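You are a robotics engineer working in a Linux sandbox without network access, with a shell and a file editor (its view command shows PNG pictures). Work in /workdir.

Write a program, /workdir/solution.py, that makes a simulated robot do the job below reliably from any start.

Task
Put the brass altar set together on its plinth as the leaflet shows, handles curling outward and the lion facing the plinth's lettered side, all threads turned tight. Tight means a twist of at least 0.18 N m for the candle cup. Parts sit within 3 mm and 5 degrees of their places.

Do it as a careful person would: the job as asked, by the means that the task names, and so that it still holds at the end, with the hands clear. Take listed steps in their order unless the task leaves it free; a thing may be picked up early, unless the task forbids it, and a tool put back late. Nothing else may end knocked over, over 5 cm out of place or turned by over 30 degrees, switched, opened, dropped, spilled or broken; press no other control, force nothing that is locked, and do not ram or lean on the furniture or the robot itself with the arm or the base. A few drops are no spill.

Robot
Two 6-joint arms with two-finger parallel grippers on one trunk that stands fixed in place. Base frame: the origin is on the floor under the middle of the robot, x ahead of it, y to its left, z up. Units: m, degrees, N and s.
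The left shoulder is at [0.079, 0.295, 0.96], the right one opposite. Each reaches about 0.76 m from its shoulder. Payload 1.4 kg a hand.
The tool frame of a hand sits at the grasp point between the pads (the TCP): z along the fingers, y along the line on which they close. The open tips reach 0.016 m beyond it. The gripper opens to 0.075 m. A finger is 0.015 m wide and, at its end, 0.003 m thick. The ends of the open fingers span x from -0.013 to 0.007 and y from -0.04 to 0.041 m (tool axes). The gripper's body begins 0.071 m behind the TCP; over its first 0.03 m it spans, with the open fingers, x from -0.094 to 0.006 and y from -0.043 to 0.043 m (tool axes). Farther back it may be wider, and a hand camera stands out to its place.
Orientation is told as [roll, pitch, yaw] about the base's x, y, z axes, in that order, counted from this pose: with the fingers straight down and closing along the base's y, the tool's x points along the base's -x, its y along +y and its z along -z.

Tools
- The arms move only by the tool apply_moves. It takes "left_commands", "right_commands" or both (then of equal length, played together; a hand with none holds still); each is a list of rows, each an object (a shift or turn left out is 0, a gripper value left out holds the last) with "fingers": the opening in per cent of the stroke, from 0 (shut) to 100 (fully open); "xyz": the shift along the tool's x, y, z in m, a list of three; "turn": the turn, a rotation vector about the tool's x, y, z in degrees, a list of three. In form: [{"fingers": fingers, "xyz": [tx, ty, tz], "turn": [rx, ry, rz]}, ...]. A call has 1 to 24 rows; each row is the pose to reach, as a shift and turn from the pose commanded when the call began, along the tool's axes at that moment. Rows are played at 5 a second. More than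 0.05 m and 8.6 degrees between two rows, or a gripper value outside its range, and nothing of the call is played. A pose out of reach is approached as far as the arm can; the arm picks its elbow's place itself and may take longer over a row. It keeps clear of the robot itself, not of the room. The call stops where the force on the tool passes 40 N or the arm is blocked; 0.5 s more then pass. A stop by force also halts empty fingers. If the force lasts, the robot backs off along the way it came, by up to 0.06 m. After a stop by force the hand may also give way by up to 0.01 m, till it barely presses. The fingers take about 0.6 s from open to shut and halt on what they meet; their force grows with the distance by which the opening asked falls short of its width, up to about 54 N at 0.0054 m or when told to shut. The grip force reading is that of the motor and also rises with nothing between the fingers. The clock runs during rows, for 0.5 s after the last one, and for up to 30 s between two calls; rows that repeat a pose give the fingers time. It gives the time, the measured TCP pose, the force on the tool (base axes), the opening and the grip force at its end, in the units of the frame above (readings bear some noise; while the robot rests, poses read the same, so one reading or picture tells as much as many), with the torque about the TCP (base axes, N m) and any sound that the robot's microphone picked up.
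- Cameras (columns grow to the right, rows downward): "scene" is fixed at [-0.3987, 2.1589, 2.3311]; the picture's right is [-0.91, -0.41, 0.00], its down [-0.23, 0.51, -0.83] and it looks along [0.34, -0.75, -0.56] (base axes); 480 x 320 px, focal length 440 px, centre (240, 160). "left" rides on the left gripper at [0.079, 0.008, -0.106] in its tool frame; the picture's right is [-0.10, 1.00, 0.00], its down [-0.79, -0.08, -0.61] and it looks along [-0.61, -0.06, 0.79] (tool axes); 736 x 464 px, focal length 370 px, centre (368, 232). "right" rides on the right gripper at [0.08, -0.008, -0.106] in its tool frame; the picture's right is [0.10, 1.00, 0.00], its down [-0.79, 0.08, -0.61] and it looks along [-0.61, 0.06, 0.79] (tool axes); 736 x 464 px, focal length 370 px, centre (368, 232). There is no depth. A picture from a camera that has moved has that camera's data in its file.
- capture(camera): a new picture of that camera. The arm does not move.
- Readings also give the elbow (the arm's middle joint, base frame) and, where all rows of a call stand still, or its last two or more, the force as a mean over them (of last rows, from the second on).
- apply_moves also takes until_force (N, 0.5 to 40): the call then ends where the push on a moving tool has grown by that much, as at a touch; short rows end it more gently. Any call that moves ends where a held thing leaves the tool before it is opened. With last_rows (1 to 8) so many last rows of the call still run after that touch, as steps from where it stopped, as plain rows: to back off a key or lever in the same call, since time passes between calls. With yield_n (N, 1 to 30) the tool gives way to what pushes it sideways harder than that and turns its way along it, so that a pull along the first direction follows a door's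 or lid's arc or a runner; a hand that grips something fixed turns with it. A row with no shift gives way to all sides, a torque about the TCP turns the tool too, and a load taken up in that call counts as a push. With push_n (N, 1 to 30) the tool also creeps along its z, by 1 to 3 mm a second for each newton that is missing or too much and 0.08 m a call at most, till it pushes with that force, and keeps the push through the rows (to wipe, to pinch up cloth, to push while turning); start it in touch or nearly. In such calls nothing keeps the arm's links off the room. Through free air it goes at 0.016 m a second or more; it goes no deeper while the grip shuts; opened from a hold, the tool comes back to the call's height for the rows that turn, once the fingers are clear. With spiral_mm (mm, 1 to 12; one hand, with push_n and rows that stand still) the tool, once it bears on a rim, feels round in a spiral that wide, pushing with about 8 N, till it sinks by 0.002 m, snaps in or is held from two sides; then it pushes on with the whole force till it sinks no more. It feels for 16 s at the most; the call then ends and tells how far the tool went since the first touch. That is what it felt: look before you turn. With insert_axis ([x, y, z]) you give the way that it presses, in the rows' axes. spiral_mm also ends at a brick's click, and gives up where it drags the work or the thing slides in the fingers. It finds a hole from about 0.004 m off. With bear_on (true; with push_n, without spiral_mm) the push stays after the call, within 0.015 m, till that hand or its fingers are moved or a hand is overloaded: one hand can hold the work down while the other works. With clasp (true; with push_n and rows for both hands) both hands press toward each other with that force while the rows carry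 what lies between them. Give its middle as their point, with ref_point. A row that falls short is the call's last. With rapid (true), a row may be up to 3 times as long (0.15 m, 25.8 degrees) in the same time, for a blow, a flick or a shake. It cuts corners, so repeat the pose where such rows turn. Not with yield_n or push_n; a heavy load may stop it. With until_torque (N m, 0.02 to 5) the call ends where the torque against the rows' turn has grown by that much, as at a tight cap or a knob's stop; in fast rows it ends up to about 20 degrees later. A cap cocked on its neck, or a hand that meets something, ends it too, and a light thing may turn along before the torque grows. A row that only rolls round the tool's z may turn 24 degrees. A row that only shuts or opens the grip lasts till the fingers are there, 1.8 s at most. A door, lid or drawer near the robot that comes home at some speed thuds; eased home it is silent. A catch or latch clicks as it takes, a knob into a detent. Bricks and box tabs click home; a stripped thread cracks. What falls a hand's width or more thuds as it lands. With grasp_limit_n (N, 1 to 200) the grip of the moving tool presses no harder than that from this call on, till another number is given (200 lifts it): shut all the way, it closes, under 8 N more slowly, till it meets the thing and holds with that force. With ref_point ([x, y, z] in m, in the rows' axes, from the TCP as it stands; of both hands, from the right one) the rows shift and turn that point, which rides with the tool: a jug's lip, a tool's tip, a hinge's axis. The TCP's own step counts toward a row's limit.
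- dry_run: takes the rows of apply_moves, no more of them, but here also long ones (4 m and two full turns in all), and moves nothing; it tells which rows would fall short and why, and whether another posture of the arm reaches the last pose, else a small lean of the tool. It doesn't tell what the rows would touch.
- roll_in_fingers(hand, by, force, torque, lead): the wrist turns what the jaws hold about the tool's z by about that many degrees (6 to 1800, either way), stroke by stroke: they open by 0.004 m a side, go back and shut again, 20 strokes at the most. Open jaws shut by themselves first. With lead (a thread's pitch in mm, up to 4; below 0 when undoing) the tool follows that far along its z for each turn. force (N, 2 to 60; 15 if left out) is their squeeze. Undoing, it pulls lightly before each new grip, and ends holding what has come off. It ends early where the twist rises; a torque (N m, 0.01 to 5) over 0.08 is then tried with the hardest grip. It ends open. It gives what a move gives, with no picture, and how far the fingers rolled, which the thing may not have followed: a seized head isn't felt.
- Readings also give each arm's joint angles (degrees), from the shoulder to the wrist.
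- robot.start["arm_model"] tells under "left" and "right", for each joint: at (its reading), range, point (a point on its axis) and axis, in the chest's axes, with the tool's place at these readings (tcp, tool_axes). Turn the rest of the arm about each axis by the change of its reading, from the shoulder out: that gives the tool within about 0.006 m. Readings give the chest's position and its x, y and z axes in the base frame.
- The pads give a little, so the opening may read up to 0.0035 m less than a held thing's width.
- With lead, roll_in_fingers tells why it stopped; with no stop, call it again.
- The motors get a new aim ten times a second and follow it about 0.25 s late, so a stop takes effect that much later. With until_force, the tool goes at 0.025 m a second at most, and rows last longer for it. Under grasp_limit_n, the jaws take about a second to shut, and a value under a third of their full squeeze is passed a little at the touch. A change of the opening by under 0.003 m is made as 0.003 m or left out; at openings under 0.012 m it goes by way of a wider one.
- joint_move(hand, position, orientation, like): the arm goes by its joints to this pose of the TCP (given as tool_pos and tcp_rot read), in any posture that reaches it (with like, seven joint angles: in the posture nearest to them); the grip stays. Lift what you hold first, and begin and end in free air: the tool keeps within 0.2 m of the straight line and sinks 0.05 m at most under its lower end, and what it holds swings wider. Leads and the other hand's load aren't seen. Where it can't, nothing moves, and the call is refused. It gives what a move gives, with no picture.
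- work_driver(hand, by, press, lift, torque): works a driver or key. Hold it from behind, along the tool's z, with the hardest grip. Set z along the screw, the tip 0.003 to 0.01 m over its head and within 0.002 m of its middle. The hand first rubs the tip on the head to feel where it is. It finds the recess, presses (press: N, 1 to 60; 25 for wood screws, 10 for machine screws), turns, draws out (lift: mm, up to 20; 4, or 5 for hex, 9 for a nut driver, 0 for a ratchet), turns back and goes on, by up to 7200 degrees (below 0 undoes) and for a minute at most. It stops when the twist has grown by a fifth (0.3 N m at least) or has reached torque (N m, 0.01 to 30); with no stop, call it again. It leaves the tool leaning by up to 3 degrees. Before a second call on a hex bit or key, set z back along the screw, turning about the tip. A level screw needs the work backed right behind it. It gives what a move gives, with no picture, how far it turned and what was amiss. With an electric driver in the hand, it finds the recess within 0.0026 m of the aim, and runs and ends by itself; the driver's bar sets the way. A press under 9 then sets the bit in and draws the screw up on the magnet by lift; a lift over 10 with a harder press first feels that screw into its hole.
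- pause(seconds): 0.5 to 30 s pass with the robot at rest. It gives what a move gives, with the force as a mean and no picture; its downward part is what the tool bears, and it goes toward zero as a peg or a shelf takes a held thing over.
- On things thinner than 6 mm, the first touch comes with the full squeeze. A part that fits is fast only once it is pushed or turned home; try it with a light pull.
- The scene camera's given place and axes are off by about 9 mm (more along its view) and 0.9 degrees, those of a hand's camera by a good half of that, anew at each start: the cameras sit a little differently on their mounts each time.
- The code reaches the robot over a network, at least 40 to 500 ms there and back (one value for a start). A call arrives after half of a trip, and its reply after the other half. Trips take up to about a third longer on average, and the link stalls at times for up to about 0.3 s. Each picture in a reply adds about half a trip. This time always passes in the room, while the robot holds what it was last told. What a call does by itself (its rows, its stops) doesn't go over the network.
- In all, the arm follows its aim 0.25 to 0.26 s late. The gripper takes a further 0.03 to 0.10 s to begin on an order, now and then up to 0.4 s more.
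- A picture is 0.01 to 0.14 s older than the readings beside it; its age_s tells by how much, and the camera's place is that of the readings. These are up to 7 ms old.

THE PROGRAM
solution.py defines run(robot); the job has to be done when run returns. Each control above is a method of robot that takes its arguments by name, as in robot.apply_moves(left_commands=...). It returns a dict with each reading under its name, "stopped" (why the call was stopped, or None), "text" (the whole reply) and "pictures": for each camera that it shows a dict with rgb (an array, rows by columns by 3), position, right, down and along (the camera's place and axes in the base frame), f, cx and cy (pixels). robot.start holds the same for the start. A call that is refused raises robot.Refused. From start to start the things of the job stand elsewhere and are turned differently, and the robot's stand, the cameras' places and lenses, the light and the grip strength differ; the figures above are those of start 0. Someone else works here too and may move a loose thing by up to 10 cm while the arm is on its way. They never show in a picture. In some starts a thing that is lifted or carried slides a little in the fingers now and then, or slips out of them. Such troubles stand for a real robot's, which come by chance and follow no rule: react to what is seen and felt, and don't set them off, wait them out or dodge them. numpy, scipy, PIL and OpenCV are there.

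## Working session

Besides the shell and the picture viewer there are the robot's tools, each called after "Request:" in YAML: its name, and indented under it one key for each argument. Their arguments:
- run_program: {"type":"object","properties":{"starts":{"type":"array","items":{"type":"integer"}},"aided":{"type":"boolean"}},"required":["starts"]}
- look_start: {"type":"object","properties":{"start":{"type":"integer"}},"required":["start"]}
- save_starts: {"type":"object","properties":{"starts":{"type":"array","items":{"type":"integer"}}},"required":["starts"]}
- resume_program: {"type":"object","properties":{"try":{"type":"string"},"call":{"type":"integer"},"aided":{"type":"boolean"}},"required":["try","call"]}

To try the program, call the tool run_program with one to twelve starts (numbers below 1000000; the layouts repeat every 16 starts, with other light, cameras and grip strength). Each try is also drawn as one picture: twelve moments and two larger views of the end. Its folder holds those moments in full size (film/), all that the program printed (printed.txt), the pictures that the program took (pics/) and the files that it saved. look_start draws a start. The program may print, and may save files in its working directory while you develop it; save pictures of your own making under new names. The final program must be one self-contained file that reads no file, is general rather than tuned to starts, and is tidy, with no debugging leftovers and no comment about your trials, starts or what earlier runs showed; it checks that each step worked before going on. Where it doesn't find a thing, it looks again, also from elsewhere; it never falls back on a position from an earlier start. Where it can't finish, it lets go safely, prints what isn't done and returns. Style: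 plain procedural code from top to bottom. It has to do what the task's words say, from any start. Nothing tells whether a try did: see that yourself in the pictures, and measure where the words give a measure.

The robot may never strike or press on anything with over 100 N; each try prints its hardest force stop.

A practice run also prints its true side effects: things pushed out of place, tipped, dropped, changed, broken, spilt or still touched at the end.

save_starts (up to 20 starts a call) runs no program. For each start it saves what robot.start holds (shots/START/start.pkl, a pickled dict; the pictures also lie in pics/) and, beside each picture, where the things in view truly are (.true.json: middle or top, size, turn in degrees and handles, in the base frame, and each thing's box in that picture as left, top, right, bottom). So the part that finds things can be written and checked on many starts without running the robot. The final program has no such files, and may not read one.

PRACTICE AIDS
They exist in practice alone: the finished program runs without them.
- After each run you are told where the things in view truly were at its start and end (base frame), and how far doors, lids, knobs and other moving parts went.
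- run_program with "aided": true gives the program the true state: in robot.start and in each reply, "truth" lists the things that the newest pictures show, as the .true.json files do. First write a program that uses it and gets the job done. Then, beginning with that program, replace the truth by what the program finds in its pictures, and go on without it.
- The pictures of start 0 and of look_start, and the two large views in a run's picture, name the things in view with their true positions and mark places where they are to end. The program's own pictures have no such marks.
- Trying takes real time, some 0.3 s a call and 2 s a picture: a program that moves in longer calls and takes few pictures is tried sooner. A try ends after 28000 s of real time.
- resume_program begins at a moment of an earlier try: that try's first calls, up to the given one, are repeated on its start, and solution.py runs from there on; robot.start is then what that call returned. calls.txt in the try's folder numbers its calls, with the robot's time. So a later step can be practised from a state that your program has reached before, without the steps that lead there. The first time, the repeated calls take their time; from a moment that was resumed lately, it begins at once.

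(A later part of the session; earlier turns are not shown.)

```bash
cd /workdir; cat dev/p6_scene.py
```

```text
# ---------------------------------------------------------------- finding the furniture

CELL = 0.004
CELLS = np.stack(np.meshgrid(np.arange(0.16, 0.96, CELL), np.arange(-0.8, 0.8, CELL), indexing="ij"), -1)
JOINT_SPREAD = np.eye(6) * np.radians(1.3) ** 2
ARM_SPREAD = np.diag(np.radians([0.7, 0.3, 0.3, 4, 3, 4]) ** 2)
MOUNT_SPREAD = spread(6, 4, 6, 0.5, 0.5, 0.5)
ON_TABLE = spread(15, 15, 0.02, 0.02, 0.02, 5)
PLINTH = ["plinth", "rings"]


def table_map(views, paint, height, bias=0.0):
    """How much each cell of a level plane over the table looks like a material, over all views that show it."""
    points, total, count = np.dstack([CELLS, np.full(CELLS.shape[:2], table_height() + height)]), 0.0, 0.3
    for view in each(views):
        u = pixels(view, points)
        seen = in_picture(u) * (1.0 - sample(cover(view, own_parts(view["hand"]), 4), u))
        total, count = total + seen * (sample(view["paints"][paint], u) / 255 - bias), count + seen
    return np.float32(total / count)


def match_boxes(chart, boxes, yaws, allowed=True):
    """The pose on the table where boxes (x0, x1, y0, y1, weight) gather the highest weighted mean from a map."""
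    span = np.arange(-0.24, 0.241, CELL)
    best = (-np.inf, None)
    for yaw in yaws:
        x, y, _ = apply(turn("z", -yaw), np.stack(np.meshgrid(span, span, [0], indexing="ij"), -1)[:, :, 0]).T / MM
        masks = [((x > x0) & (x < x1) & (y > y0) & (y < y1), weight) for x0, x1, y0, y1, weight in boxes]
        score = cv2.filter2D(chart, -1, sum(weight * mask.T / mask.sum() for mask, weight in masks),
                             borderType=cv2.BORDER_CONSTANT) - 1 + allowed
        at = CELLS.reshape(-1, 2)[score.argmax()]
        best = max(best, (score.max(), shift(*at) @ turn("z", yaw)), key=lambda match: match[0])
    return best


def sight_plinth(views):
    """Pairs of a view and the plinth's pose in it, without trusting the views to agree.

    The rings tell the lettered side from the back."""
    boxes = [(-175, 175, -55, 55, 1.3), (-195, 195, -75, 75, -0.6)]
    rough, sightings = match_boxes(table_map(views, "wood", PLINTH_TOP * MM), boxes, range(-180, 0, 4))[1], ([], [])
    priors, near = {"plinth": spread(8, 8, 14, 2, 2, 2)}, np.linalg.norm(CELLS - rough[:2, 3], axis=2) < 0.07
    for view in views:
        chart = table_map([view], "wood", PLINTH_TOP * MM, 0.35)
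        T = match_boxes(chart, boxes[:1], heading(rough[:, 0]) + np.arange(-10, 11, 2), near)[1]
        for k in (0, 1):
            put("plinth", world("table") @ T @ turn("z", 180 * k), "table")
            for scale in (1, 0.3):
                seek([view], PLINTH, priors, scale)
            found = fit([view], PLINTH, priors)
            trace("  sight", view["hand"], k, np.array(list(found.values())).ravel())  # DEV
            if found["plinth"][0] > 0.75 and found["rings"][0] > 0.45 and min(f[1] for f in found.values()) > 28:
                sightings[k].append((view, world("plinth")))
    return max(sightings, key=len)


def find_plinth(views, priors):
    """Find the plinth; the frames in priors are corrected along. Returns the views that show it well."""
    sightings = [pair for hand in SIDES for pair in sight_plinth([view for view in views if view["hand"] == hand])]
    good, priors = [view for view, _ in sightings], {**priors, "plinth": ON_TABLE * 4}
    if len({view["hand"] for view in good}) < 2:
        raise Setback("the plinth is not seen by both hands")
    seen = np.mean([T for _, T in sightings], 0)
    put("plinth", shift(*seen[:2, 3], table_height()) @ turn("z", heading(seen[:, 0])), "table")
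    for view, (_, seen) in zip(each(good), sightings):
        hand = view["hand"]
        view["slack"] = np.radians(solve_joints(hand, world("plinth") @ inverse(seen) @ world(hand))[0] - joints(hand))
    stage(STATE["readings"])
    for slack in (2.0, 1.0, 0.5, 0.3):
        found = fit(good, PLINTH, priors, (2.5, 1.6), slack)
    trace("plinth", len(good), np.array(list(found.values())).ravel())  # DEV
    if agreement(found) < 0.5:
        raise Setback("the views of the plinth do not agree")
    return good


def find_furniture(views):
    """The table's top, the leaflet and the block that is screwed to the table."""
    green = cv2.morphologyEx(np.uint8(table_map(views, "green", 0) > 0.6), cv2.MORPH_OPEN, np.ones((7, 7), np.uint8))
    patches = cv2.findContours(green, cv2.RETR_EXTERNAL, cv2.CHAIN_APPROX_SIMPLE)[0]
    rim = np.vstack([patch for patch in patches if cv2.contourArea(patch) * CELL ** 2 > 0.02])
    STATE["top"] = CELLS[tuple(cv2.convexHull(rim)[:, 0, ::-1].T)]
    card = [(-97, -60, -210, 210, 1.5), (-130, -101, -210, 210, -1), (-97, -70, -250, 250, -0.5)]
    bar = [(-45, 45, -15, 15, 1.6), (-55, 55, -32, 32, -1.4)]
    free = (np.abs((CELLS - world("plinth")[:2, 3]) @ world("plinth")[:2, :2]) > [0.19, 0.075]).any(-1)
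    for kind, height, boxes in (("leaflet", 0, card), ("block", 0.018, bar)):
        chart = table_map(views, MODELS[kind]["paint"], height) * free
        score, T = match_boxes(chart, boxes, range(-176, 181, 4))
        trace(kind, score, T[:2, 3], heading(T[:, 0]))  # DEV
        if score > 0.25:
            add_frame(kind, "table", T, kind)


def inside_table(points):
    """How far points lie within the table's edge."""
    return -polygon_distance(STATE["top"], points[..., 0], points[..., 1])


# ---------------------------------------------------------------- finding the parts


def missing():
    return [name for name in PARTS if name not in FRAMES]


def support_along(origin, ray, height):
    """Where a ray comes to a height over what lies under it: the plinth or the table."""
    for level in (PLINTH_TOP * MM, 0):
        point = origin + ray * (table_height() + level + height - origin[2]) / min(ray[2], -0.05)
        if level == 0 or (np.abs(apply(inverse(world("plinth")), point)[:2]) < [0.175, 0.055]).all():
            return point - height * UP


def hidden_in(view):
    return cover(view, [name for name in bodies() if name not in ("plinth", "leaflet")], 2)


def blobs(view, paint, hidden):
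    """The pixels of each patch of a material that no known thing accounts for."""
    mask = cv2.morphologyEx(np.uint8(view["paints"][paint] > 128), cv2.MORPH_CLOSE, np.ones((3, 3), np.uint8))
    mask = cv2.morphologyEx(mask & (1 - hidden), cv2.MORPH_OPEN, np.ones((3, 3), np.uint8))
    count, labels, stats, _ = cv2.connectedComponentsWithStats(mask)
    return [np.argwhere(labels == k)[:, ::-1] for k in range(1, count) if stats[k, 4] > 150]


def hull_area(u):
    return cv2.contourArea(cv2.convexHull(np.float32(u)))


def likenesses(view, blob, hidden, kind):
    """For each way that a kind of part can lie: how well its silhouette can match a blob, and its pose then."""
    model, C, middle, found = MODELS[kind], eye(view), blob.mean(0), []
    ray = C[:3, :3] @ pixel_ray(view["lens"], middle)
    for rest in model["rests"]:
        height = apply(rest, model["centre"])[2]
        foot = support_along(C[:3, 3], ray, height)
        cell = 0.004 * view["lens"][0] / apply(inverse(C), foot + height * UP)[2]
        if cell < 1.5 or inside_table(foot[None])[0] < -0.015:
            continue
        if not 0.45 < hull_area(blob) / hull_area(pixels(view, apply(shift(*foot) @ rest, model["hull"]))) < 1.7:
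            continue
        size, grid = 48, middle + cell * (np.stack(np.mgrid[:48, :48], -1) - 23.5)
        shown = (sample(hidden, grid) == 0) & in_picture(grid)
        poses = shift(*foot) @ headings(kind, rest)
        u = project(view["lens"], apply(inverse(C) @ poses, model["skin"][::1 + len(model["skin"]) // 1500]))

        def raster(points):
            k = np.clip((points - middle) / cell + size / 2, 0, size - 1).astype(int)
            filled = np.zeros((len(points), size, size), bool)
            filled[np.arange(len(points))[:, None], k[..., 0], k[..., 1]] = True
            return filled & shown
        wanted = raster(blob[None])
        filled = raster(u).reshape(len(u), -1)
        offset = middle - filled @ grid.reshape(-1, 2) / (filled.sum(1)[:, None] + 1e-6)
        filled = raster(u + offset[:, None])
        overlap = (filled & wanted).sum((1, 2)) / ((filled | wanted).sum((1, 2)) + 10)
        k = overlap.argmax()
        ray_to_centre = C[:3, :3] @ pixel_ray(view["lens"], middle + offset[k])
        unusual = lean(rest) > 1 and height > min(apply(R, model["centre"])[2] for R in model["rests"]) + 0.5 * MM
        T = shift(*support_along(C[:3, 3], ray_to_centre, height) - foot) @ poses[k]
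        found.append((overlap[k] - 0.08 * unusual, kind, T))
    return found


def overlap_depth(kind, T, names):
    """How deep a part at a pose would stick in the named things."""
    return -room_from_things(apply(T, MODELS[kind]["skin"][::3]), 0.0, names, furniture=False).min()


def best_fit(views, name, poses, cov, slack=0.3):
    """Fit a part from each of several poses and leave it at the best. Returns what fit does for it."""
    results, parent = [], FRAMES[name]["parent"]
    for T in poses:
        put(name, T, parent)
        seek(views, [name], {name: cov}, tries=300, rounds=5)
        found = fit([dict(view) for view in views], [name], {name: cov}, slack=slack)[name]
        results.append((found[0] + found[2], found, world(name)))
    _, found, T = max(results, key=lambda result: result[0])
    put(name, T, parent)
    return found


def settle_heading(views, name):
    """Tell the front of the lid and of the censer from their other sides."""
    turns = {"lid": np.arange(0, 360, 30), "censer": np.array([0, 180])}.get(name)
    if turns is not None:
        best_fit(views, name, world(name) @ turn("z", turns), spread(1.5, 1.5, 1.5, 0.5, 0.5, 8))


def guesses_from(views):
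    """Kinds and poses of missing parts that would account for patches in the views, the likeliest first."""
    guesses, wanted = [], {PARTS[name] for name in missing()}
    if STATE["surveys"] and {"candlestick", "drip pan"} <= wanted:
        wanted.add("dressed candlestick")
    for view in each(views):
        hidden = hidden_in(view)
        for paint in ("brass", "copper"):
            kinds = [kind for kind in FOLDS if MODELS[kind]["paint"] == paint and kind in wanted]
            for blob in blobs(view, paint, hidden) if kinds else []:
                found = [like for kind in kinds for like in likenesses(view, blob, hidden, kind)]
                guesses += [like for like in found if like[0] > max(0.45, max(like[0] for like in found) - 0.12)]
    return sorted(guesses, key=lambda guess: -guess[0])


def alike(kind, A, B):
    centre = MODELS[kind]["centre"]
    turns = np.sum((A @ symmetries(kind))[:, :3, :3] * B[:3, :3], (1, 2))
    return np.linalg.norm(apply(A, centre) - apply(B, centre)) < 0.025 and turns.max() > 1 + 2 * np.cos(np.radians(25))


def vacant(kind, T):
    """Whether a part could lie there, for all that is known."""
    centre = apply(T, MODELS[kind]["centre"])
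    others = [apply(world(name), FRAMES[name]["model"]["centre"]) for name in PARTS if name in FRAMES]
    return overlap_depth(kind, T, obstacles()) < 0.005 and all(np.linalg.norm(c - centre) > 0.02 for c in others)


def identify(views):
    """Look in the views for the parts whose place is not known, and add those that are found."""
    before = None
    while missing() and missing() != before:
        before, tried, results = missing(), [], []
        for overlap, kind, T in guesses_from(views):
            rivals = [score for score, _, P in results if np.linalg.norm((P - T)[:3, 3]) < 0.03]
            if any(k == kind and alike(kind, T, P) for k, P in tried) or not vacant(kind, T) \
                    or max(rivals, default=0) > overlap + 1.75:
                continue
            tried.append((kind, T))
            add_frame("guess", "table", np.eye(4), kind)
            share, count, inner = best_fit(views, "guess", [T], spread(6, 6, 2, 2, 2, 8))
            trace("  try", kind, overlap, lean(T), T[:2, 3], share, count, inner)  # DEV
            if share > 0.5 and count > 25:
                results.append((share + inner + overlap, kind, world("guess")))
            del FRAMES["guess"]
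        for score, kind, T in sorted(results, key=lambda result: -result[0]):
            name = next((name for name in missing() if PARTS[name] == kind.removeprefix("dressed ")), None)
            if name and vacant(kind, T) and score > max(result[0] for result in results) - 0.6:
                add_frame(name, "table", inverse(world("table")) @ T, PARTS[name])
                for part in [part for part in missing() if PLACES[part][0] == name and kind != PARTS[name]]:
                    add_frame(part, *PLACES[part][:2], PARTS[part])
                settle_heading(views, name)


def lay_down(name):
    """Take a part to lie exactly in its nearest rest pose on the table, if it is close to that."""
    T, model = world(name), FRAMES[name]["model"]
    rest = max(model["rests"], key=lambda rest: (symmetries(PARTS[name])[:, :3, :3] @ rest[2, :3] @ T[2, :3]).max())
    down = max(symmetries(PARTS[name])[:, :3, :3] @ rest[2, :3], key=lambda down: down @ T[2, :3])
    centre, height = apply(T, model["centre"]), table_height() + apply(rest, model["centre"])[2]
    if down @ T[2, :3] > np.cos(np.radians(12)) and abs(centre[2] - height) < 0.008 and with_riders(name) == [name]:
        R = Rotation.align_vectors([UP], [T[:3, :3] @ down])[0].as_matrix() @ T[:3, :3]
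        put(name, pose(R, np.r_[centre[:2], height] - R @ model["centre"]), "table")


def known():
    return [name for name in PARTS if name in FRAMES]


def agreement(found):
    """The share of all outer edge points that a fit found."""
    return sum(f[0] * f[1] for f in found.values()) / (sum(f[1] for f in found.values()) + 20)


def lock_on(view, names):
    """Correct one view's joint angles until the named things lie where it shows them; tells whether they do."""
    hand, results = view["hand"], []
    errors = FRAMES[hand]["drift"]
    for scale in (0.05, 0.5, 1.0):
        trial = dict(view, slack=view["slack"] * (scale < 0.1))
        seek([trial], names, {hand: JOINT_SPREAD}, scale)
        trial["slack"], FRAMES[hand]["drift"] = trial["slack"] + FRAMES[hand]["drift"] - errors, errors
        results.append((agreement(fit([trial], names, {}, slack=1.0)), trial["slack"]))
        if results[-1][0] > 0.75:
            break
    share, view["slack"] = max(results, key=lambda result: result[0])
    trace("  lock", hand, share, np.degrees(view["slack"]))  # DEV
    view["slack"] = view["slack"] * (share > 0.5)
    return share > 0.5


def calibrate(views):
    """Find the cameras' mounts, the joints' errors, the furniture and the parts from a round of views."""
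    for hand in SIDES:
        own, mount = [view for view in views if view["hand"] == hand], {hand + " camera": MOUNT_SPREAD}
        seek(own[:3], own_parts(hand)[:2], mount)
        fit(own, own_parts(hand)[:2], mount)
    add_frame("plinth", "table", np.eye(4), "plinth")
    add_frame("rings", "plinth", np.eye(4), "rings")
    priors = {"left arm": ARM_SPREAD, "right arm": ARM_SPREAD, "table": spread(0.01, 0.01, 15, 0.01, 0.01, 0.01)}
    good = find_plinth(views, priors)
    find_furniture(views)
    for last in (False, False, True):
        identify(views if last else good)
        for name in known():
            lay_down(name)
        free = {**priors, "plinth": ON_TABLE, **{name: spread(15, 15, 0.4, 0.7, 0.7, 5) for name in known()}}
        fit(good, known() + PLINTH, free, (4.0, 2.5, 1.6), 0.3)
        good = good if last else [view for view in views if lock_on(view, known() + PLINTH)]
        found = fit(good, known() + PLINTH, free, (1.6, 0.9), 0.3)
        trace("calibrated", len(good), joint_errors("left"), joint_errors("right"), np.array([f[0] for f in found.values()]))  # DEV
        for name in known():
            if not last and (found[name][0] < 0.85 or found[name][1] < 60):
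                del FRAMES[name]
    find_furniture(views)
    for name in obstacles():
        put(name, world(name), FRAMES[name]["parent"])


# ---------------------------------------------------------------- looking round

# Where a hand looks from: ahead of and outward from its shoulder, and the azimuth and tilt of its fingers.
LOOKOUTS = [(0.17, 0.17, 10, 0), (0.33, 0.17, 10, 22), (0.34, -0.05, 0, 22),
            (0.18, -0.05, 0, 0), (0.18, -0.24, -10, 2), (0.33, -0.25, -10, 22)]


def look_round(hand, attempt=0):
    """Views of the table from one hand; each attempt takes them from somewhat different places."""
    side, random, views = SIDES[hand], np.random.default_rng(attempt), []
    park(other(hand))
    for x, y, azimuth, tilt in LOOKOUTS + min(attempt, 2) * random.uniform(-1, 1, (6, 4)) * [0.025, 0.05, 12, 5]:
        goals = shoulder(hand) @ shift(x, side * y, 0.04) @ leaning(side * azimuth, tilt + np.arange(0, 21, 4))
        q, margin = solve_joints(hand, goals)
        fine = (margin > 3) & (clearance(hand, q, ARMS[hand]["opening"], carried(hand)) > 0.015)
        if fine.any():
            travel(hand, goals[fine.argmax()])
            views.append(look(hand))
    return views
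```

```bash
cd /workdir; cat dev/p5_motion.py dev/p2_shapes.py
```

```text
# ---------------------------------------------------------------- clearance


def hand_spheres(opening):
    """Centres, radii and wanted extra room of spheres that fill a hand, in its tool frame."""
    levels, spheres = np.array(FINGER), []
    for z in (14.7, 10, 4, -3, -12, -23, -36, -50):
        back, front, inner, outer = (np.interp(z, levels[:, 0], levels[:, k]) for k in range(1, 5))
        r = (outer - inner) / 2
        for x in np.linspace(back + r - 1, front - r + 1, min(6, int((front - back) / max(4, 2.2 * r)) + 1)):
            spheres += [(x, k * (opening / MM / 2 + inner + r), z, r, (14.7 - z) / 20) for k in (-1, 1)]
    wide = max(30, opening / MM / 2 + 12)
    spheres += [(x, y, -76, 19, 5) for x in np.linspace(-78, -8, 4) for y in np.linspace(-wide, wide, 5)]
    spheres += [(-44, 0, z, 32, 6) for z in (-105, -135, -166)] + [(x, 0, -125, 9, 5) for x in (0, 16, 32, 48, 64)]
    spheres += [(85, y, -118, 17, 3) for y in (-8, 8)]
    spheres = np.array(spheres) * MM
    return spheres[:, :3], spheres[:, 3], spheres[:, 4]


def coarse_skin(kind, spacing=0.009):
    skin = MODELS[kind]["skin"]
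    return skin[np.unique(np.floor(skin / spacing), axis=0, return_index=True)[1]]


def arm_spheres(hand, q, opening, load=None):
    """World centres (poses x spheres x 3) and padded radii for an arm, its hand and points that it carries."""
    frames = joint_frames(hand, q)
    centres, radii, extra = hand_spheres(opening)
    links = [apply(frames[1], [(0, 0, z) for z in (0.12, 0.19, 0.264)]),
             apply(frames[2], [(x, 0, 0.06) for x in np.linspace(0.03, 0.245, 6)]),
             apply(frames[3], [(0.04, 0, 0.03), (0.074, 0, 0.045)]), apply(frames[4], [(0, 0, 0)])]
    load = np.zeros((0, 3)) if load is None else load
    points = np.concatenate(links + [apply(frames[-1], np.vstack([centres, load]))], 1)
    return points, np.r_[np.full(12, 0.048), radii + extra, np.full(len(load), 1.5 * MM)]


def carried(hand):
    """Points on what a hand holds, in its tool frame; or None."""
    skins = [apply(inverse(world(hand)) @ world(part), coarse_skin(PARTS[part])) for part in with_riders(held(hand))]
    return np.vstack(skins) if skins else None


def room_from_things(points, radii, names, furniture=True):
    """How far each sphere is from the table, the robot's trunk and the named things, up to a few centimetres."""
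    room = np.maximum(points[..., 0] - 0.15, points[..., 2] - STATE["chest"][2, 3] + 0.05) - radii
    room = np.minimum(room, np.hypot(points[..., 0], points[..., 1]) - 0.1 - radii)
    room = np.minimum(room, points[..., 2] - table_height() - radii) if furniture else np.ones(room.shape)
    squares, padding = np.einsum("...i,...i", points, points), np.broadcast_to(radii, room.shape)
    for name in names:
        model, W = FRAMES[name]["model"], world(name)
        middle, size = apply(W, (model["low"] + model["high"]) / 2), np.linalg.norm(model["high"] - model["low"]) / 2
        near = squares - points @ (2 * middle) < (size + radii + 0.03) ** 2 - middle @ middle
        if near.any():
            room[near] = np.minimum(room[near], model_distance(model, apply(inverse(W), points[near])) - padding[near])
    return room


def room_between(points, radii, other_points, other_radii):
    room = np.full(points.shape[:-1], 1.0)
    near = ((points > other_points.min(0) - 0.22) & (points < other_points.max(0) + 0.22)).all(-1)
    for group in (other_radii > 0.03, other_radii <= 0.03) if near.any() else ():
        d, k = cKDTree(other_points[group]).query(points[near], 6)
        room[near] = np.minimum(room[near], (d - other_radii[group][k]).min(1))
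    return room - radii


def room_between_arms(points, radii, other_points, other_radii):
    """The robot keeps more room round its links than their size, most of all at the elbows."""
    berth = np.array([20, 35, 50, 55, 50, 35, 25, 20, 20, 20, 20, 20]) * MM + 0.006 * min(STATE["balks"], 4)
    return room_between(points, np.r_[radii[:12] + berth, radii[12:]], other_points.reshape(-1, 3),
                        np.tile(np.r_[other_radii[:12] + berth, other_radii[12:]], len(other_points)))


def clearance(hand, q, opening, load=None, skip=(), mind_other=True):
    """The least room round an arm for each row of joint angles."""
    points, radii = arm_spheres(hand, q, opening, load)
    room = room_from_things(points, radii, obstacles(*skip)).min(1)
    lens = apply(joint_frames(hand, q)[-1], [(0.085, 0, -0.118), (0, 0, 0)])
    room = np.minimum(room, np.linalg.norm(lens[:, :, None] - points[:, None, :9], axis=3).min((1, 2)) - 0.075)
    if load is not None:
        room = np.minimum(room, inside_table(points[:, -len(load):].mean(1)))
    if mind_other:
        there, sizes = arm_spheres(other(hand), joints(other(hand))[None], ARMS[other(hand)]["opening"],
                                   carried(other(hand)))
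        room = np.minimum(room, room_between_arms(points, radii, there, sizes).min(1) - 0.004)
    return room


# ---------------------------------------------------------------- moves


def play(hand, poses, heed=0.65, **options):
    """Lead the tool through the poses; returns why it was stopped, or None.

    Rows count from the last command, which the soft joints miss; each call makes up the share heed of that miss."""
    aims = joint_frames(hand, solve_joints(hand, np.array(poses))[0] - joint_errors(hand))[-1]
    aims = list(inverse(ARMS[hand]["offset"]) @ aims)
    while aims:
        now = ARMS[hand]["pose"]
        now = now @ from_twist((1 - heed) * to_twist(inverse(now) @ ARMS[hand].pop("aimed", now)))
        aims = [T for A, B in zip([now] + aims, aims) for T in between(A, B, 0.048, 8.4)]
        count = len(aims) % 24 or 24
        twists = [to_twist(inverse(now) @ T) for T in aims[:count]]
        rows = [dict(xyz=x[:3].tolist(), turn=np.degrees(x[3:]).tolist()) for x in twists]
        reply = STATE["robot"].apply_moves(**{hand + "_commands": rows}, **options)
        take_readings(reply)
        if "out of reach" in reply["text"]: trace("SHORT", reply["text"].split("out of reach")[1][:170].split("\n")[0])  # DEV
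        if reply["stopped"]:
            trace("stopped", reply["stopped"][:70])  # DEV
            return reply["stopped"]
        if "would meet" in reply["text"] or gap(ARMS[hand]["pose"], aims[count - 1])[0] > 0.025:
            STATE["balks"] += 1
            return "it fell short of its aim"
        if "out of reach" not in reply["text"]:
            ARMS[hand]["aimed"] = aims[count - 1]
        aims = aims[count:]
    return None


def between(A, B, step=0.02, angle=6.0):
    """Poses along the straight way from A to B."""
    distance, degrees = gap(A, B)
    x, count = to_twist(inverse(A) @ B), int(max(distance / step, degrees / angle)) + 1
    return [A @ from_twist(x * (k + 1) / count) for k in range(count)]


def glide(hand, goal, step=0.02, **options):
    """A straight move that has to get through."""
    stopped = play(hand, between(joint_frames(hand, joints(hand))[-1], goal, step), **options)
    if stopped:
        raise Setback("the %s arm was stopped: %s" % (hand, stopped))


def settle(hand, goal, tolerance, tries=5, **options):
    """Repeat small moves until the joints' friction has let the tool come close to the goal."""
    for _ in range(tries):
        distance, degrees = gap(world(hand), goal)
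        if distance < tolerance and degrees < 1.0:
            return
        glide(hand, goal, 0.01, **options)


def joint_path(hand, corners, step):
    """Joint angles along straight lines in joint space, a row's length apart."""
    path = []
    for a, b in zip(corners, corners[1:]):
        q = a + np.linspace(0, 1, 81)[:, None] * (b - a)
        T = joint_frames(hand, q)[-1]
        cosine = (np.sum(T[1:, :3, :3] * T[:-1, :3, :3], (1, 2)) - 1) / 2
        rows = np.r_[0, np.cumsum(np.maximum(np.linalg.norm(np.diff(T[:, :3, 3], axis=0), axis=1) / step,
                                             np.degrees(np.arccos(np.clip(cosine, -1, 1))) / 7.5))]
        share = np.interp(np.linspace(0, rows[-1], int(rows[-1]) + 2)[1:], rows, np.linspace(0, 1, 81))
        path += list(a + share[:, None] * (b - a))


def find_path(hand, T):
    """Joint angles along a free way to a tool pose, direct or over higher and nearer postures; or None."""
    start, random, load, opening = joints(hand), np.random.default_rng(0), carried(hand), ARMS[hand]["opening"]
    goal, step = solve_joints(hand, T)[0], 0.04 if load is None else 0.025
    ends = joint_frames(hand, np.array([start, goal]))[-1]
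    ends_room = clearance(hand, np.array([start, goal]), opening, load)
    ways = [[start, goal]]
    for k in range(260):
        size = 0.25 + k / 130
        lifts = [np.minimum(random.uniform(0, 0.11) * size, 0.25) * UP
                 - random.uniform(0, 0.06) * size * unit((T - shoulder(hand))[:3, 3] * [1, 1, 0]) for T in ends]
        vias = [solve_joints(hand, shift(*lift) @ T)[0] for lift, T in zip(lifts, ends)]
        if k % 3 == 2:
            vias.insert(1, np.mean(vias, 0) + size * random.normal([0, -12, 5, 0, 0, 0], [8, 8, 10, 12, 10, 15]))
        ways.append([start] + [np.clip(q, LIMITS[:, 0] + 4, LIMITS[:, 1] - 4) for q in vias] + [goal])
    best = (-1.0, None)
    for corners in ways:
        path = joint_path(hand, corners, step / 2)
        away = np.linalg.norm(joint_frames(hand, path)[-1][:, None, :3, 3] - ends[:, :3, 3], axis=2)
        spare = (clearance(hand, path, opening, load) - np.minimum((ends_room + 0.3 * away).min(1), 0.025)).min()
        if spare > -0.002:
            return joint_path(hand, corners, step)
        best = max(best, (spare, corners), key=lambda way: way[0])
    return joint_path(hand, best[1], step) if best[0] > -0.012 else None


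def edge_away(hand):
    """Make the short straight move that gains an arm the most room."""
    steps = unit(np.random.default_rng(0).normal(size=(80, 1, 3))) * np.array([[0.008], [0.016], [0.028], [0.04]])
    poses = pose(p=steps) @ world(hand)
    q, margin = solve_joints(hand, poses)
    room = clearance(hand, q.reshape(-1, 6), ARMS[hand]["opening"], carried(hand)).reshape(-1, 4)
    glide(hand, poses[np.argmax(room.min(1) + np.minimum(room[:, -1], 0.03) - (margin.min(1) < 0)), -1], 0.008)


def travel(hand, goal):
    """Go to a tool pose through free air."""
    path = find_path(hand, goal)
    if path is None:
        edge_away(hand)
        path = find_path(hand, goal)
    if path is None:
        raise Setback("no free way for the %s arm" % hand)
    stopped = play(hand, joint_frames(hand, path)[-1])
    if stopped:
        raise Setback("the %s arm was stopped on its way: %s" % (hand, stopped))


def park(hand):
    """Draw an arm back beside the trunk."""
    rest = joint_frames(hand, PARKED + joint_errors(hand))[-1]
    if gap(world(hand), rest)[0] > 0.02:
        travel(hand, rest)


def move_fingers(hand, opening, **options):
    rows = [dict(fingers=float(np.clip(100 * opening / STROKE, 0, 100)))]
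    take_readings(STATE["robot"].apply_moves(**{hand + "_commands": rows}, **options))


# ---------------------------------------------------------------- the things, in mm, each on its own foot

LEG_HEADINGS = (-90, 30, 150)
PLINTH_TOP = 27.0
SOCKET_X, SOCKET_TOP = 49.4, 66.0


def plinth_solids():
    """The lettered side faces -y."""
    edge = [(2 * np.cos(a) - 2, PLINTH_TOP - 2 + 2 * np.sin(a)) for a in np.radians(np.arange(0, 91, 18))]
    frame = [(-1, 27), (0, 27), (0, 33.6), (-3.2, 33.6), (-5.1, 31.3), (-5.1, 27), (-1, 27)]
    return [moulding(rectangle(174.9, 54.9), [(-5, 4), (0, 4)] + edge + [(-5, PLINTH_TOP)])] + \
        [moulding(rectangle(30.8, 30.8), frame, shift(x)) for x in (-130, 130)]


def ring_solids():
    ring = [(11, 27), (12.1, 27), (12.1, 32.7), (8.9, 32.7), (6.8, 29.8), (6.8, 27), (11, 27)]
    return [lathe(ring, turn("z", a) @ shift(32), 40) for a in LEG_HEADINGS]


def censer_solids():
    body = [(0, 22), (16, 22.5)] + curve([(25, 26), (31, 31), (38.2, 38), (42, 46), (43.7, 52.2)]) + \
        [(44.5, 53.2), (44.5, 54.6)] + curve([(43.7, 55.5), (41.1, 63), (36.4, 70), (27.7, 77.4)]) + \
        [(27.7, 94.4), (29, 95.9), (29, 97), (24.5, 97), (23.3, 92), (23.3, 51.5), (0, 51.5)]
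    socket = [(-7, 47.8), (0, 47.8), (0, SOCKET_TOP), (-1.7, SOCKET_TOP), (-3.1, 62.5), (-3.1, 51), (-7, 51)]
    leg = [(0, 0), (3.6, 0)] + curve([(6, 2), (5.9, 6), (5.2, 12), (4.9, 18), (5.7, 24), (8.1, 30)]) + [(0, 36)]
    return [lathe(body)] + [moulding(rectangle(7.4, 7.4), socket, shift(x)) for x in (-SOCKET_X, SOCKET_X)] + \
        [lathe(leg, turn("z", a) @ shift(32), 24) for a in LEG_HEADINGS]


def ash_cup_solids():
    return [lathe([(0, 0), (19.7, 0), (22.4, 2.7), (22.4, 34), (29, 34), (29, 46), (20.8, 46), (19.6, 42.1),
                   (19.6, 3), (0, 3)])]


def handle_solids():
    """The curl points along +x."""
    inner = [(4.1, 15.1), (3.4, 30.1), (-3.5, 48.2), (-2.3, 63.2), (4.6, 74.5), (15.8, 77.5)]
    outer = [(14.7, 83.2), (0.6, 79.9), (-8.6, 65.4), (-9.7, 48.3), (-2.9, 30.1), (-4.1, 15.1)]
    return [moulding(inner + outer, slab(-7, 7), turn("x", 90)),
            lathe([(0, -7.5), (5.6, -7.5), (5.6, 7.5), (0, 7.5)], turn("x", 90) @ shift(15.6, 77.2), 32),
            moulding(rectangle(4.1, 4), [(-3, 0), (-0.9, 0), (0, 1.5), (0, 16), (-3, 16)])]


def lid_solids():
    """The lion faces -y."""
    dome = [(0, 0), (17, 0), (18.5, 1.5), (18.5, 8), (28.9, 8)] + \
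        curve([(28.9, 10.9), (26.7, 15), (23.3, 19), (18.4, 23), (13.9, 26.3)]) + [(0, 26.3)]
    lion = [spheroid((0, -4.6, 54.2), 8.4), spheroid((0, -12.6, 52.4), 4.8), spheroid((0, -2.9, 39.5), 8.1, 8.6),
            spheroid((0, 4.7, 33), 8.6, 10, (0, 1, 0)), spheroid((0, 13.9, 44.1), 3.4, 8.9, (0, 0.26, 1))]
    lion += [spheroid((7.5 * k, -2.9, 61.3), 1.5, 3.1) for k in (-1, 1)]
    lion += [spheroid((5.1 * k, -9.1, 33.3), 2.5, 8.5) for k in (-1, 1)]
    lion += [spheroid((8 * np.sin(a), 1.1, 52.2 + 8 * np.cos(a)), 2.7) for a in np.radians(np.arange(-3, 4) * 41.3)]
    return [lathe(dome)] + lion


def candlestick_solids():
    stem = [(0, 4)] + curve([(21.5, 10.7), (20.4, 15), (17.1, 20), (12.3, 24.6), (6.4, 28)]) + \
        [(6.4, 29), (10.4, 32), (10.4, 32.8), (6.4, 37.1)] + \
        curve([(8.5, 42), (11.2, 48), (12.5, 54), (12.8, 60), (10.5, 66), (8.5, 72), (7.8, 80), (7.6, 90)]) + \
        [(8.8, 95.1), (12, 99.5), (12, 104.2), (3.9, 104.2), (3.9, 130), (2.3, 131.7), (0, 131.7)]
    return [moulding(rectangle(24.8, 24.8), [(-5, 0), (0, 0), (0, 7.3), (-1.6, 10.7), (-5, 10.7)]),
            lathe(stem, sectors=48)]


def pan_solids():
    return [lathe([(4.2, 0), (27, 0), (36, 5.9), (36, 7.2), (25.8, 1.9), (11.9, 1.9), (11.9, 16), (4.2, 16), (4.2, 0)])]


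def candle_cup_solids():
    return [lathe([(4.6, 10), (4.6, 0), (11.3, 0), (13.5, 13.7), (14.7, 17.9), (14.8, 32.8), (15.8, 37), (10.7, 37),
                   (10.7, 17.3), (4.6, 17.3), (4.6, 10)], sectors=48)]


def dressed_candlestick_solids():
    """A candlestick with its drip pan and its candle cup on it."""
    riders = zip(pan_solids() + candle_cup_solids(), (104.2, 122))
    return candlestick_solids() + [dict(solid, T=shift(z=height)) for solid, height in riders]


def leaflet_solids():
    return [moulding([(-97, 0), (97, 0), (10, 265), (2, 265)], slab(-210, 210), turn("x", 90))]


# A finger's cross-sections in the tool frame: z, x from and to, inner and outer face.
FINGER = [(-60, -90, 6.5, 4.7, 26.3), (-44, -66, 6.4, 3.8, 20.2), (-28, -48.3, 6.2, 2.9, 13.5),
          (-12, -33.6, 6.1, 1.8, 7.1), (-2, -19.3, 6, 0, 5.5), (6, -13.2, 6, 0, 4), (14, -4.9, 5.9, -0.1, 2.6)]

# Kind: its solids, the step of its distance grid, and its material.
SHAPES = {
    "plinth": (plinth_solids, 1.2, "wood"),
    "rings": (ring_solids, 0.8, "brass"),
    "censer": (censer_solids, 1.0, "brass"),
    "ash cup": (ash_cup_solids, 0.8, "copper"),
    "handle": (handle_solids, 0.6, "brass"),
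    "lid": (lid_solids, 0.8, "brass"),
    "candlestick": (candlestick_solids, 0.8, "brass"),
    "drip pan": (pan_solids, 0.6, "brass"),
    "candle cup": (candle_cup_solids, 0.6, "brass"),
    "dressed candlestick": (dressed_candlestick_solids, 1.0, "brass"),
    "block": (lambda: [box(-45, 45, -15.5, 15.5, 0, 20), box(-61, 61, -11, 11, 0, 3)], 1.5, "wood"),
    "leaflet": (leaflet_solids, 5.0, "paper"),
    "finger +": (lambda: [stack(FINGER)], 1.0, "grey"),
    "finger -": (lambda: [stack([(z, a, b, -d, -c) for z, a, b, c, d in FINGER])], 1.0, "grey"),
    "palm": (lambda: [box(-94, 10, -66, 66, -92, -57), box(-73, -15, -29, 29, -200, -92)], 3.0, "grey"),
}
MODELS = {}

# How many turns about its own axis leave a kind of part as it was; a round one is tried in 24.
FOLDS = {"censer": 1, "ash cup": 24, "handle": 1, "lid": 1, "candlestick": 4, "drip pan": 24, "candle cup": 24,
         "dressed candlestick": 4}

# In the leaflet's order: each part, what it sits on, its pose there, and how far it is lowered into it.
PLACES = {
    "censer": ("plinth", shift(z=PLINTH_TOP * MM), 0.006),
    "ash cup": ("censer", shift(z=0.063), 0.034),
    "handle 1": ("censer", shift(0.0494, 0, 0.051), 0.015),
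    "handle 2": ("censer", shift(-0.0494, 0, 0.051) @ turn("z", 180), 0.015),
    "lid": ("ash cup", shift(z=0.038), 0.008),
    "candlestick 1": ("plinth", shift(0.13, 0, PLINTH_TOP * MM), 0.007),
    "candlestick 2": ("plinth", shift(-0.13, 0, PLINTH_TOP * MM), 0.007),
    "drip pan 1": ("candlestick 1", shift(z=0.1042), 0.027),
    "drip pan 2": ("candlestick 2", shift(z=0.1042), 0.027),
    "candle cup 1": ("candlestick 1", shift(z=0.1202), 0.011),
    "candle cup 2": ("candlestick 2", shift(z=0.1202), 0.011),
}
PARTS = {name: name.rstrip(" 12") for name in PLACES}


def symmetries(kind):
    return turn("z", np.arange(FOLDS[kind]) * 360 / FOLDS[kind])


def headings(kind, rest, step=15):
    """A rest pose turned about the vertical, in all the ways that differ."""
    return turn("z", np.arange(0, 360 / (FOLDS[kind] if abs(rest[2, 2]) > 0.99 else 1), step)) @ rest


def rest_poses(kind):
    """The poses in which a part lies still on a level surface, with its centre over the origin."""
    centre = MODELS[kind]["centre"]
    planes = ConvexHull(MODELS[kind]["hull"] - centre).equations
    planes = planes[((-planes[:, 3:] * planes[:, :3]) @ planes[:, :3].T + planes[:, 3]).max(1) < 1e-5]
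    rests = []
    for plane in planes[np.argsort(-planes[:, 3])]:
        if all((symmetries(kind)[:, :3, :3] @ plane[:3] @ T[2, :3]).min() > -np.cos(np.radians(20)) for T in rests):
            R = Rotation.align_vectors([-UP], [plane[:3]])[0].as_matrix()
            rests.append(pose(R, -plane[3] * UP - R @ centre))
    return rests


def build_models():
    for kind, (solids, step, paint) in SHAPES.items():
        MODELS[kind] = dict(build_model(solids(), step), paint=paint)
    for kind in FOLDS:
        MODELS[kind]["rests"] = rest_poses(kind)
    unshaded = MODELS["plinth"]["p"][:, 2] > 0.02
    MODELS["plinth"].update({key: MODELS["plinth"][key][unshaded] for key in ("p", "piece", "n1", "n2", "crease")})
```

```bash
cd /workdir; ls runs | tail -5; grep -E "MOVE|SETB|PLACED|SCREW|DRAW|CLEAR|stopped|forget|confirm|seated|closed|review" runs/049*/trace.txt | cut -c1-220 | head -80; cat dev/p3_frames.py
```

```text
048_start65
048_start66
048_start67
048_start75
049_start67
[190 0 444] CLEAR censer
[190 0 444] MOVE censer left table 1.09 57.00 39.44 40.00
[203 324 480] closed 56.70 57.00 60.00
[206 329 495] stopped stopped in row 7 (left hand): the held thing left the tool; the comman
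[206 329 495] SETBACK the left arm was stopped on its way: stopped in row 7 (left hand): the held thing left the tool; the commanded pose is now the measured one
[236 363 558] review 11 censer 0.01/628 ash cup 0.20/88 handle 1 0.88/342 handle 2 0.97/351 lid 0.98/294 candlestick 1 0.97/701 candlestick 2 0.98/690 drip pan 1 0.96/482 drip pan 2 0.98/289 candle cup 1 0.97/208 candle 
[236 363 559]   confirm censer 0.06 770
[236 363 559] forget censer
[236 363 560]   confirm censer 0.05 893
[236 363 603] SETBACK the ash cup cannot be found
[264 427 696] review 12 censer 0.71/1273 handle 1 0.98/357 handle 2 0.97/547 lid 0.94/425 candlestick 1 0.97/737 candlestick 2 0.98/785 drip pan 1 0.96/570 drip pan 2 0.98/334 candle cup 1 0.98/225 candle cup 2 0.97/275 
[264 427 697]   confirm ash cup 0.98 259
[264 427 698] MOVE handle 1 left table 4.14 8.00 40.25 40.25
[276 458 725] closed 6.50 8.00 59.80
[299 482 764] MOVE censer left place 0.12 57.00 29.69 29.93
[311 499 786] closed 55.60 57.00 60.50
[313 501 792] SETBACK the censer has slid in the fingers
[313 501 792] SETBACK there is no spot for the censer
[313 501 792] SETBACK there is no spot for the censer
[313 501 792] SETBACK there is no spot for the censer
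[313 501 792] SETBACK there is no spot for the censer
[313 501 792] SETBACK there is no spot for the censer
[313 501 792] SETBACK there is no spot for the censer
[313 501 792] SETBACK there is no spot for the censer
[313 501 792] SETBACK there is no spot for the censer
[313 501 792] SETBACK there is no spot for the censer
[313 501 792] SETBACK there is no spot for the censer

# ---------------------------------------------------------------- the scene: a tree of frames

SIDES = {"left": 1, "right": -1}
FRAMES = {}
STATE = {}


class Setback(Exception):
    """A step went wrong in a way that another look and another try may mend."""


class Lost(Setback):
    """A thing is not where it was thought to be."""

    def __init__(self, name, how):
        super().__init__("the %s %s" % (name, how))
        self.name = name


def add_frame(name, parent, rel, kind=None):
    FRAMES[name] = dict(parent=parent, rel=rel, drift=np.zeros(6), kind=kind, model=MODELS.get(kind))


def lineage(name):
    return [] if name is None else [name] + lineage(FRAMES[name]["parent"])


def world(name):
    return np.eye(4) if name is None else world(FRAMES[name]["parent"]) @ FRAMES[name]["rel"]


def put(name, T, parent=None):
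    """Give a frame the world pose T; from now on it rides on the parent."""
    FRAMES[name].update(parent=parent, rel=inverse(world(parent)) @ T, drift=np.zeros(6))


def nudge(name, x):
    """Shift a frame along, and turn it in place about, its parent's axes. For a hand or arm, x corrects joints."""
    frame = FRAMES[name]
    frame["drift"] = frame["drift"] + x
    frame["rel"] = pose(from_twist(x)[:3, :3] @ frame["rel"][:3, :3], frame["rel"][:3, 3] + x[:3])


def spread(x, y, z, rx, ry, rz):
    """The covariance of a pose from its spreads in mm and degrees."""
    return np.diag(np.r_[np.array([x, y, z]) * MM, np.radians([rx, ry, rz])] ** 2)


def bodies():
    return [name for name, frame in FRAMES.items() if frame["model"] is not None]


def with_riders(name):
    """A body and all that sits on it."""
    return [part for part in bodies() if name in lineage(part)]


def obstacles(*skip):
    return [name for name in bodies() if lineage(name)[-1] not in SIDES and name not in skip]


def own_parts(hand):
    return [hand + " " + kind for kind in ("finger +", "finger -", "palm")]


def held(hand):
    return next((name for name in bodies() if FRAMES[name]["parent"] == hand and name not in own_parts(hand)), None)


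def table_height():
    return world("table")[2, 3]


# ---------------------------------------------------------------- the arms

LIMITS = np.array([[-148, 173], [-88, 118], [30, 175], [-88, 88], [2, 178], [-118, 118]])
UPPER_ARM, FOREARM = 0.264, np.array([0.245, 0.06])
HOME, PARKED = np.array([0, 7, 102, 71, 90, 0]), np.array([-52, -3, 100, 70, 90, -25])
FINGERS_DOWN = turn("y", 180)
STROKE = 0.075
ARMS = {}


def other(hand):
    return "right" if hand == "left" else "left"


def shoulder(hand):
    return STATE["chest"] @ shift(0.06, 0.3 * SIDES[hand])


def joint_frames(hand, q):
    """The frames of the six joints and of the tool."""
    side, q = SIDES[hand], np.moveaxis(q, -1, 0)
    frames = [ARMS[hand]["offset"] @ shoulder(hand) @ turn("z", -side * q[0])]
    for link in (shift(0.02) @ turn("y", q[1]), shift(z=UPPER_ARM) @ turn("y", q[2] - 90),
                 shift(FOREARM[0], 0, FOREARM[1]) @ turn("y", q[3]), shift(0.074) @ turn("z", side * (q[4] - 90)),
                 turn("x", -side * q[5]), shift(0.1663, 0, -0.044) @ turn("y", 90)):
        frames.append(frames[-1] @ link)
    return frames


def joint_levers(hand, frames, points):
    """How points on the tool move as each joint turns (points x 3 x 6)."""
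    side = SIDES[hand]
    return np.stack([np.cross(sign * T[:3, k], points - T[:3, 3])
                     for T, k, sign in zip(frames, (2, 1, 1, 1, 2, 0), (-side, 1, 1, 1, side, -side))], -1)


def joint_angles(hand, T):
    """The joint angles of an arm without errors for tool poses."""
    side, T = SIDES[hand], inverse(shoulder(hand)) @ T
    wrist = T[..., :3, 3] - 0.1663 * T[..., :3, 2] - 0.044 * T[..., :3, 0]
    slew = np.arctan2(wrist[..., 1], wrist[..., 0])
    c, s = np.cos(slew)[..., None], np.sin(slew)[..., None]
    ahead, across = c * T[..., 0, :3] + s * T[..., 1, :3], c * T[..., 1, :3] - s * T[..., 0, :3]
    yaw, pitch = np.arcsin(np.clip(across[..., 2], -1, 1)), np.arctan2(-T[..., 2, 2], ahead[..., 2])
    out = np.hypot(wrist[..., 0], wrist[..., 1]) - 0.02 - 0.074 * np.cos(pitch)
    high = wrist[..., 2] + 0.074 * np.sin(pitch)
    a, b, c = UPPER_ARM, np.hypot(*FOREARM), np.hypot(out, high)
    raised = np.arctan2(out, high) - np.arccos(np.clip((a * a + c * c - b * b) / (2 * a * c), -1, 1))
    bent = np.arccos(np.clip((c * c - a * a - b * b) / (2 * a * b), -1, 1)) + np.arctan2(*FOREARM[::-1])
    return np.degrees(np.stack([-side * slew, raised, bent, pitch - raised - bent + np.pi / 2, np.pi / 2 + side * yaw,
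                                -side * np.arctan2(across[..., 0], across[..., 1])], -1))


def solve_joints(hand, T):
    """The joint angles for tool poses, and the degrees left to the nearest limit, as read and as the arm truly is."""
    q = joint_angles(hand, inverse(ARMS[hand]["offset"]) @ T)
    both = np.array([q - joint_errors(hand), joint_angles(hand, T)])
    return q, np.minimum(both - LIMITS[:, 0], LIMITS[:, 1] - both).min((0, -1))


def leaning(azimuth, tilt, roll=0):
    """Fingers tilted from straight down toward an azimuth, then rolled."""
    return turn("z", azimuth) @ turn("y", -np.asarray(tilt)) @ FINGERS_DOWN @ turn("z", roll)


def joint_errors(hand):
    """What calibration found for the arm, and the correction for where the hand works now."""
    return np.degrees(FRAMES[hand + " arm"]["drift"] + FRAMES[hand]["drift"])


def joints(hand):
    return ARMS[hand]["read"] + joint_errors(hand)


def stage(readings):
    """Set the hands' frames from their joint readings and openings.

    An arm's joint errors come with an offset that leaves the tool's place right at the home posture."""
    for hand, (q, opening) in readings.items():
        arm, errors = ARMS[hand], np.degrees(FRAMES[hand + " arm"]["drift"])
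        tools = joint_frames(hand, np.array([HOME, HOME + errors]))[-1]
        arm.update(read=q, opening=opening, offset=pose(p=(tools[0] - tools[1])[:3, 3]))
        arm["links"] = joint_frames(hand, joints(hand))
        FRAMES[hand]["rel"] = arm["links"][-1]
        FRAMES[hand + " finger +"]["rel"] = shift(y=opening / 2)
        FRAMES[hand + " finger -"]["rel"] = shift(y=-opening / 2)


def snapshot():
    return {name: dict(frame) for name, frame in FRAMES.items()}


def roll_back(frames):
    FRAMES.update({name: dict(frame) for name, frame in frames.items()})
    stage(STATE["readings"])


def read_pose(reply, hand):
    R = Rotation.from_euler("xyz", reply[hand + "_tcp_rot"], degrees=True).as_matrix()
    return pose(R, reply[hand + "_tool_pos"]) @ FINGERS_DOWN


def camera_pose(picture):
    axes = np.array([picture["right"], picture["down"], picture["along"]]).T
    return pose(Rotation.from_matrix(axes).as_matrix(), picture["position"])


def note_pose(hand, T):
    ARMS[hand]["pose"] = T
    STATE["readings"] = {**STATE["readings"], hand: (joint_angles(hand, T), STATE["reply"][hand + "_opening"])}
    stage(STATE["readings"])


def take_readings(reply):
    STATE["reply"] = reply
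    for hand in SIDES:
        note_pose(hand, read_pose(reply, hand))


def set_up_arms(robot):
    start = robot.start
    axes = Rotation.from_matrix(np.array(start["chest axes"]).T).as_matrix()
    STATE.update(robot=robot, chest=pose(axes, start["chest position"]), readings={}, balks=0)
    for hand in SIDES:
        picture = start["pictures"][hand]
        ARMS[hand] = dict(lens=np.array([picture["f"], picture["cx"] - 0.5, picture["cy"] - 0.5]), offset=np.eye(4),
                          mount=inverse(read_pose(start, hand)) @ camera_pose(picture))
        for name in (hand, hand + " arm"):
            add_frame(name, None, np.eye(4))
        add_frame(hand + " camera", hand, ARMS[hand]["mount"])
        for name in own_parts(hand):
            add_frame(name, hand, np.eye(4), name[len(hand) + 1:])
    add_frame("table", None, shift(z=STATE["chest"][2, 3] - 0.22))
    take_readings(start)
```

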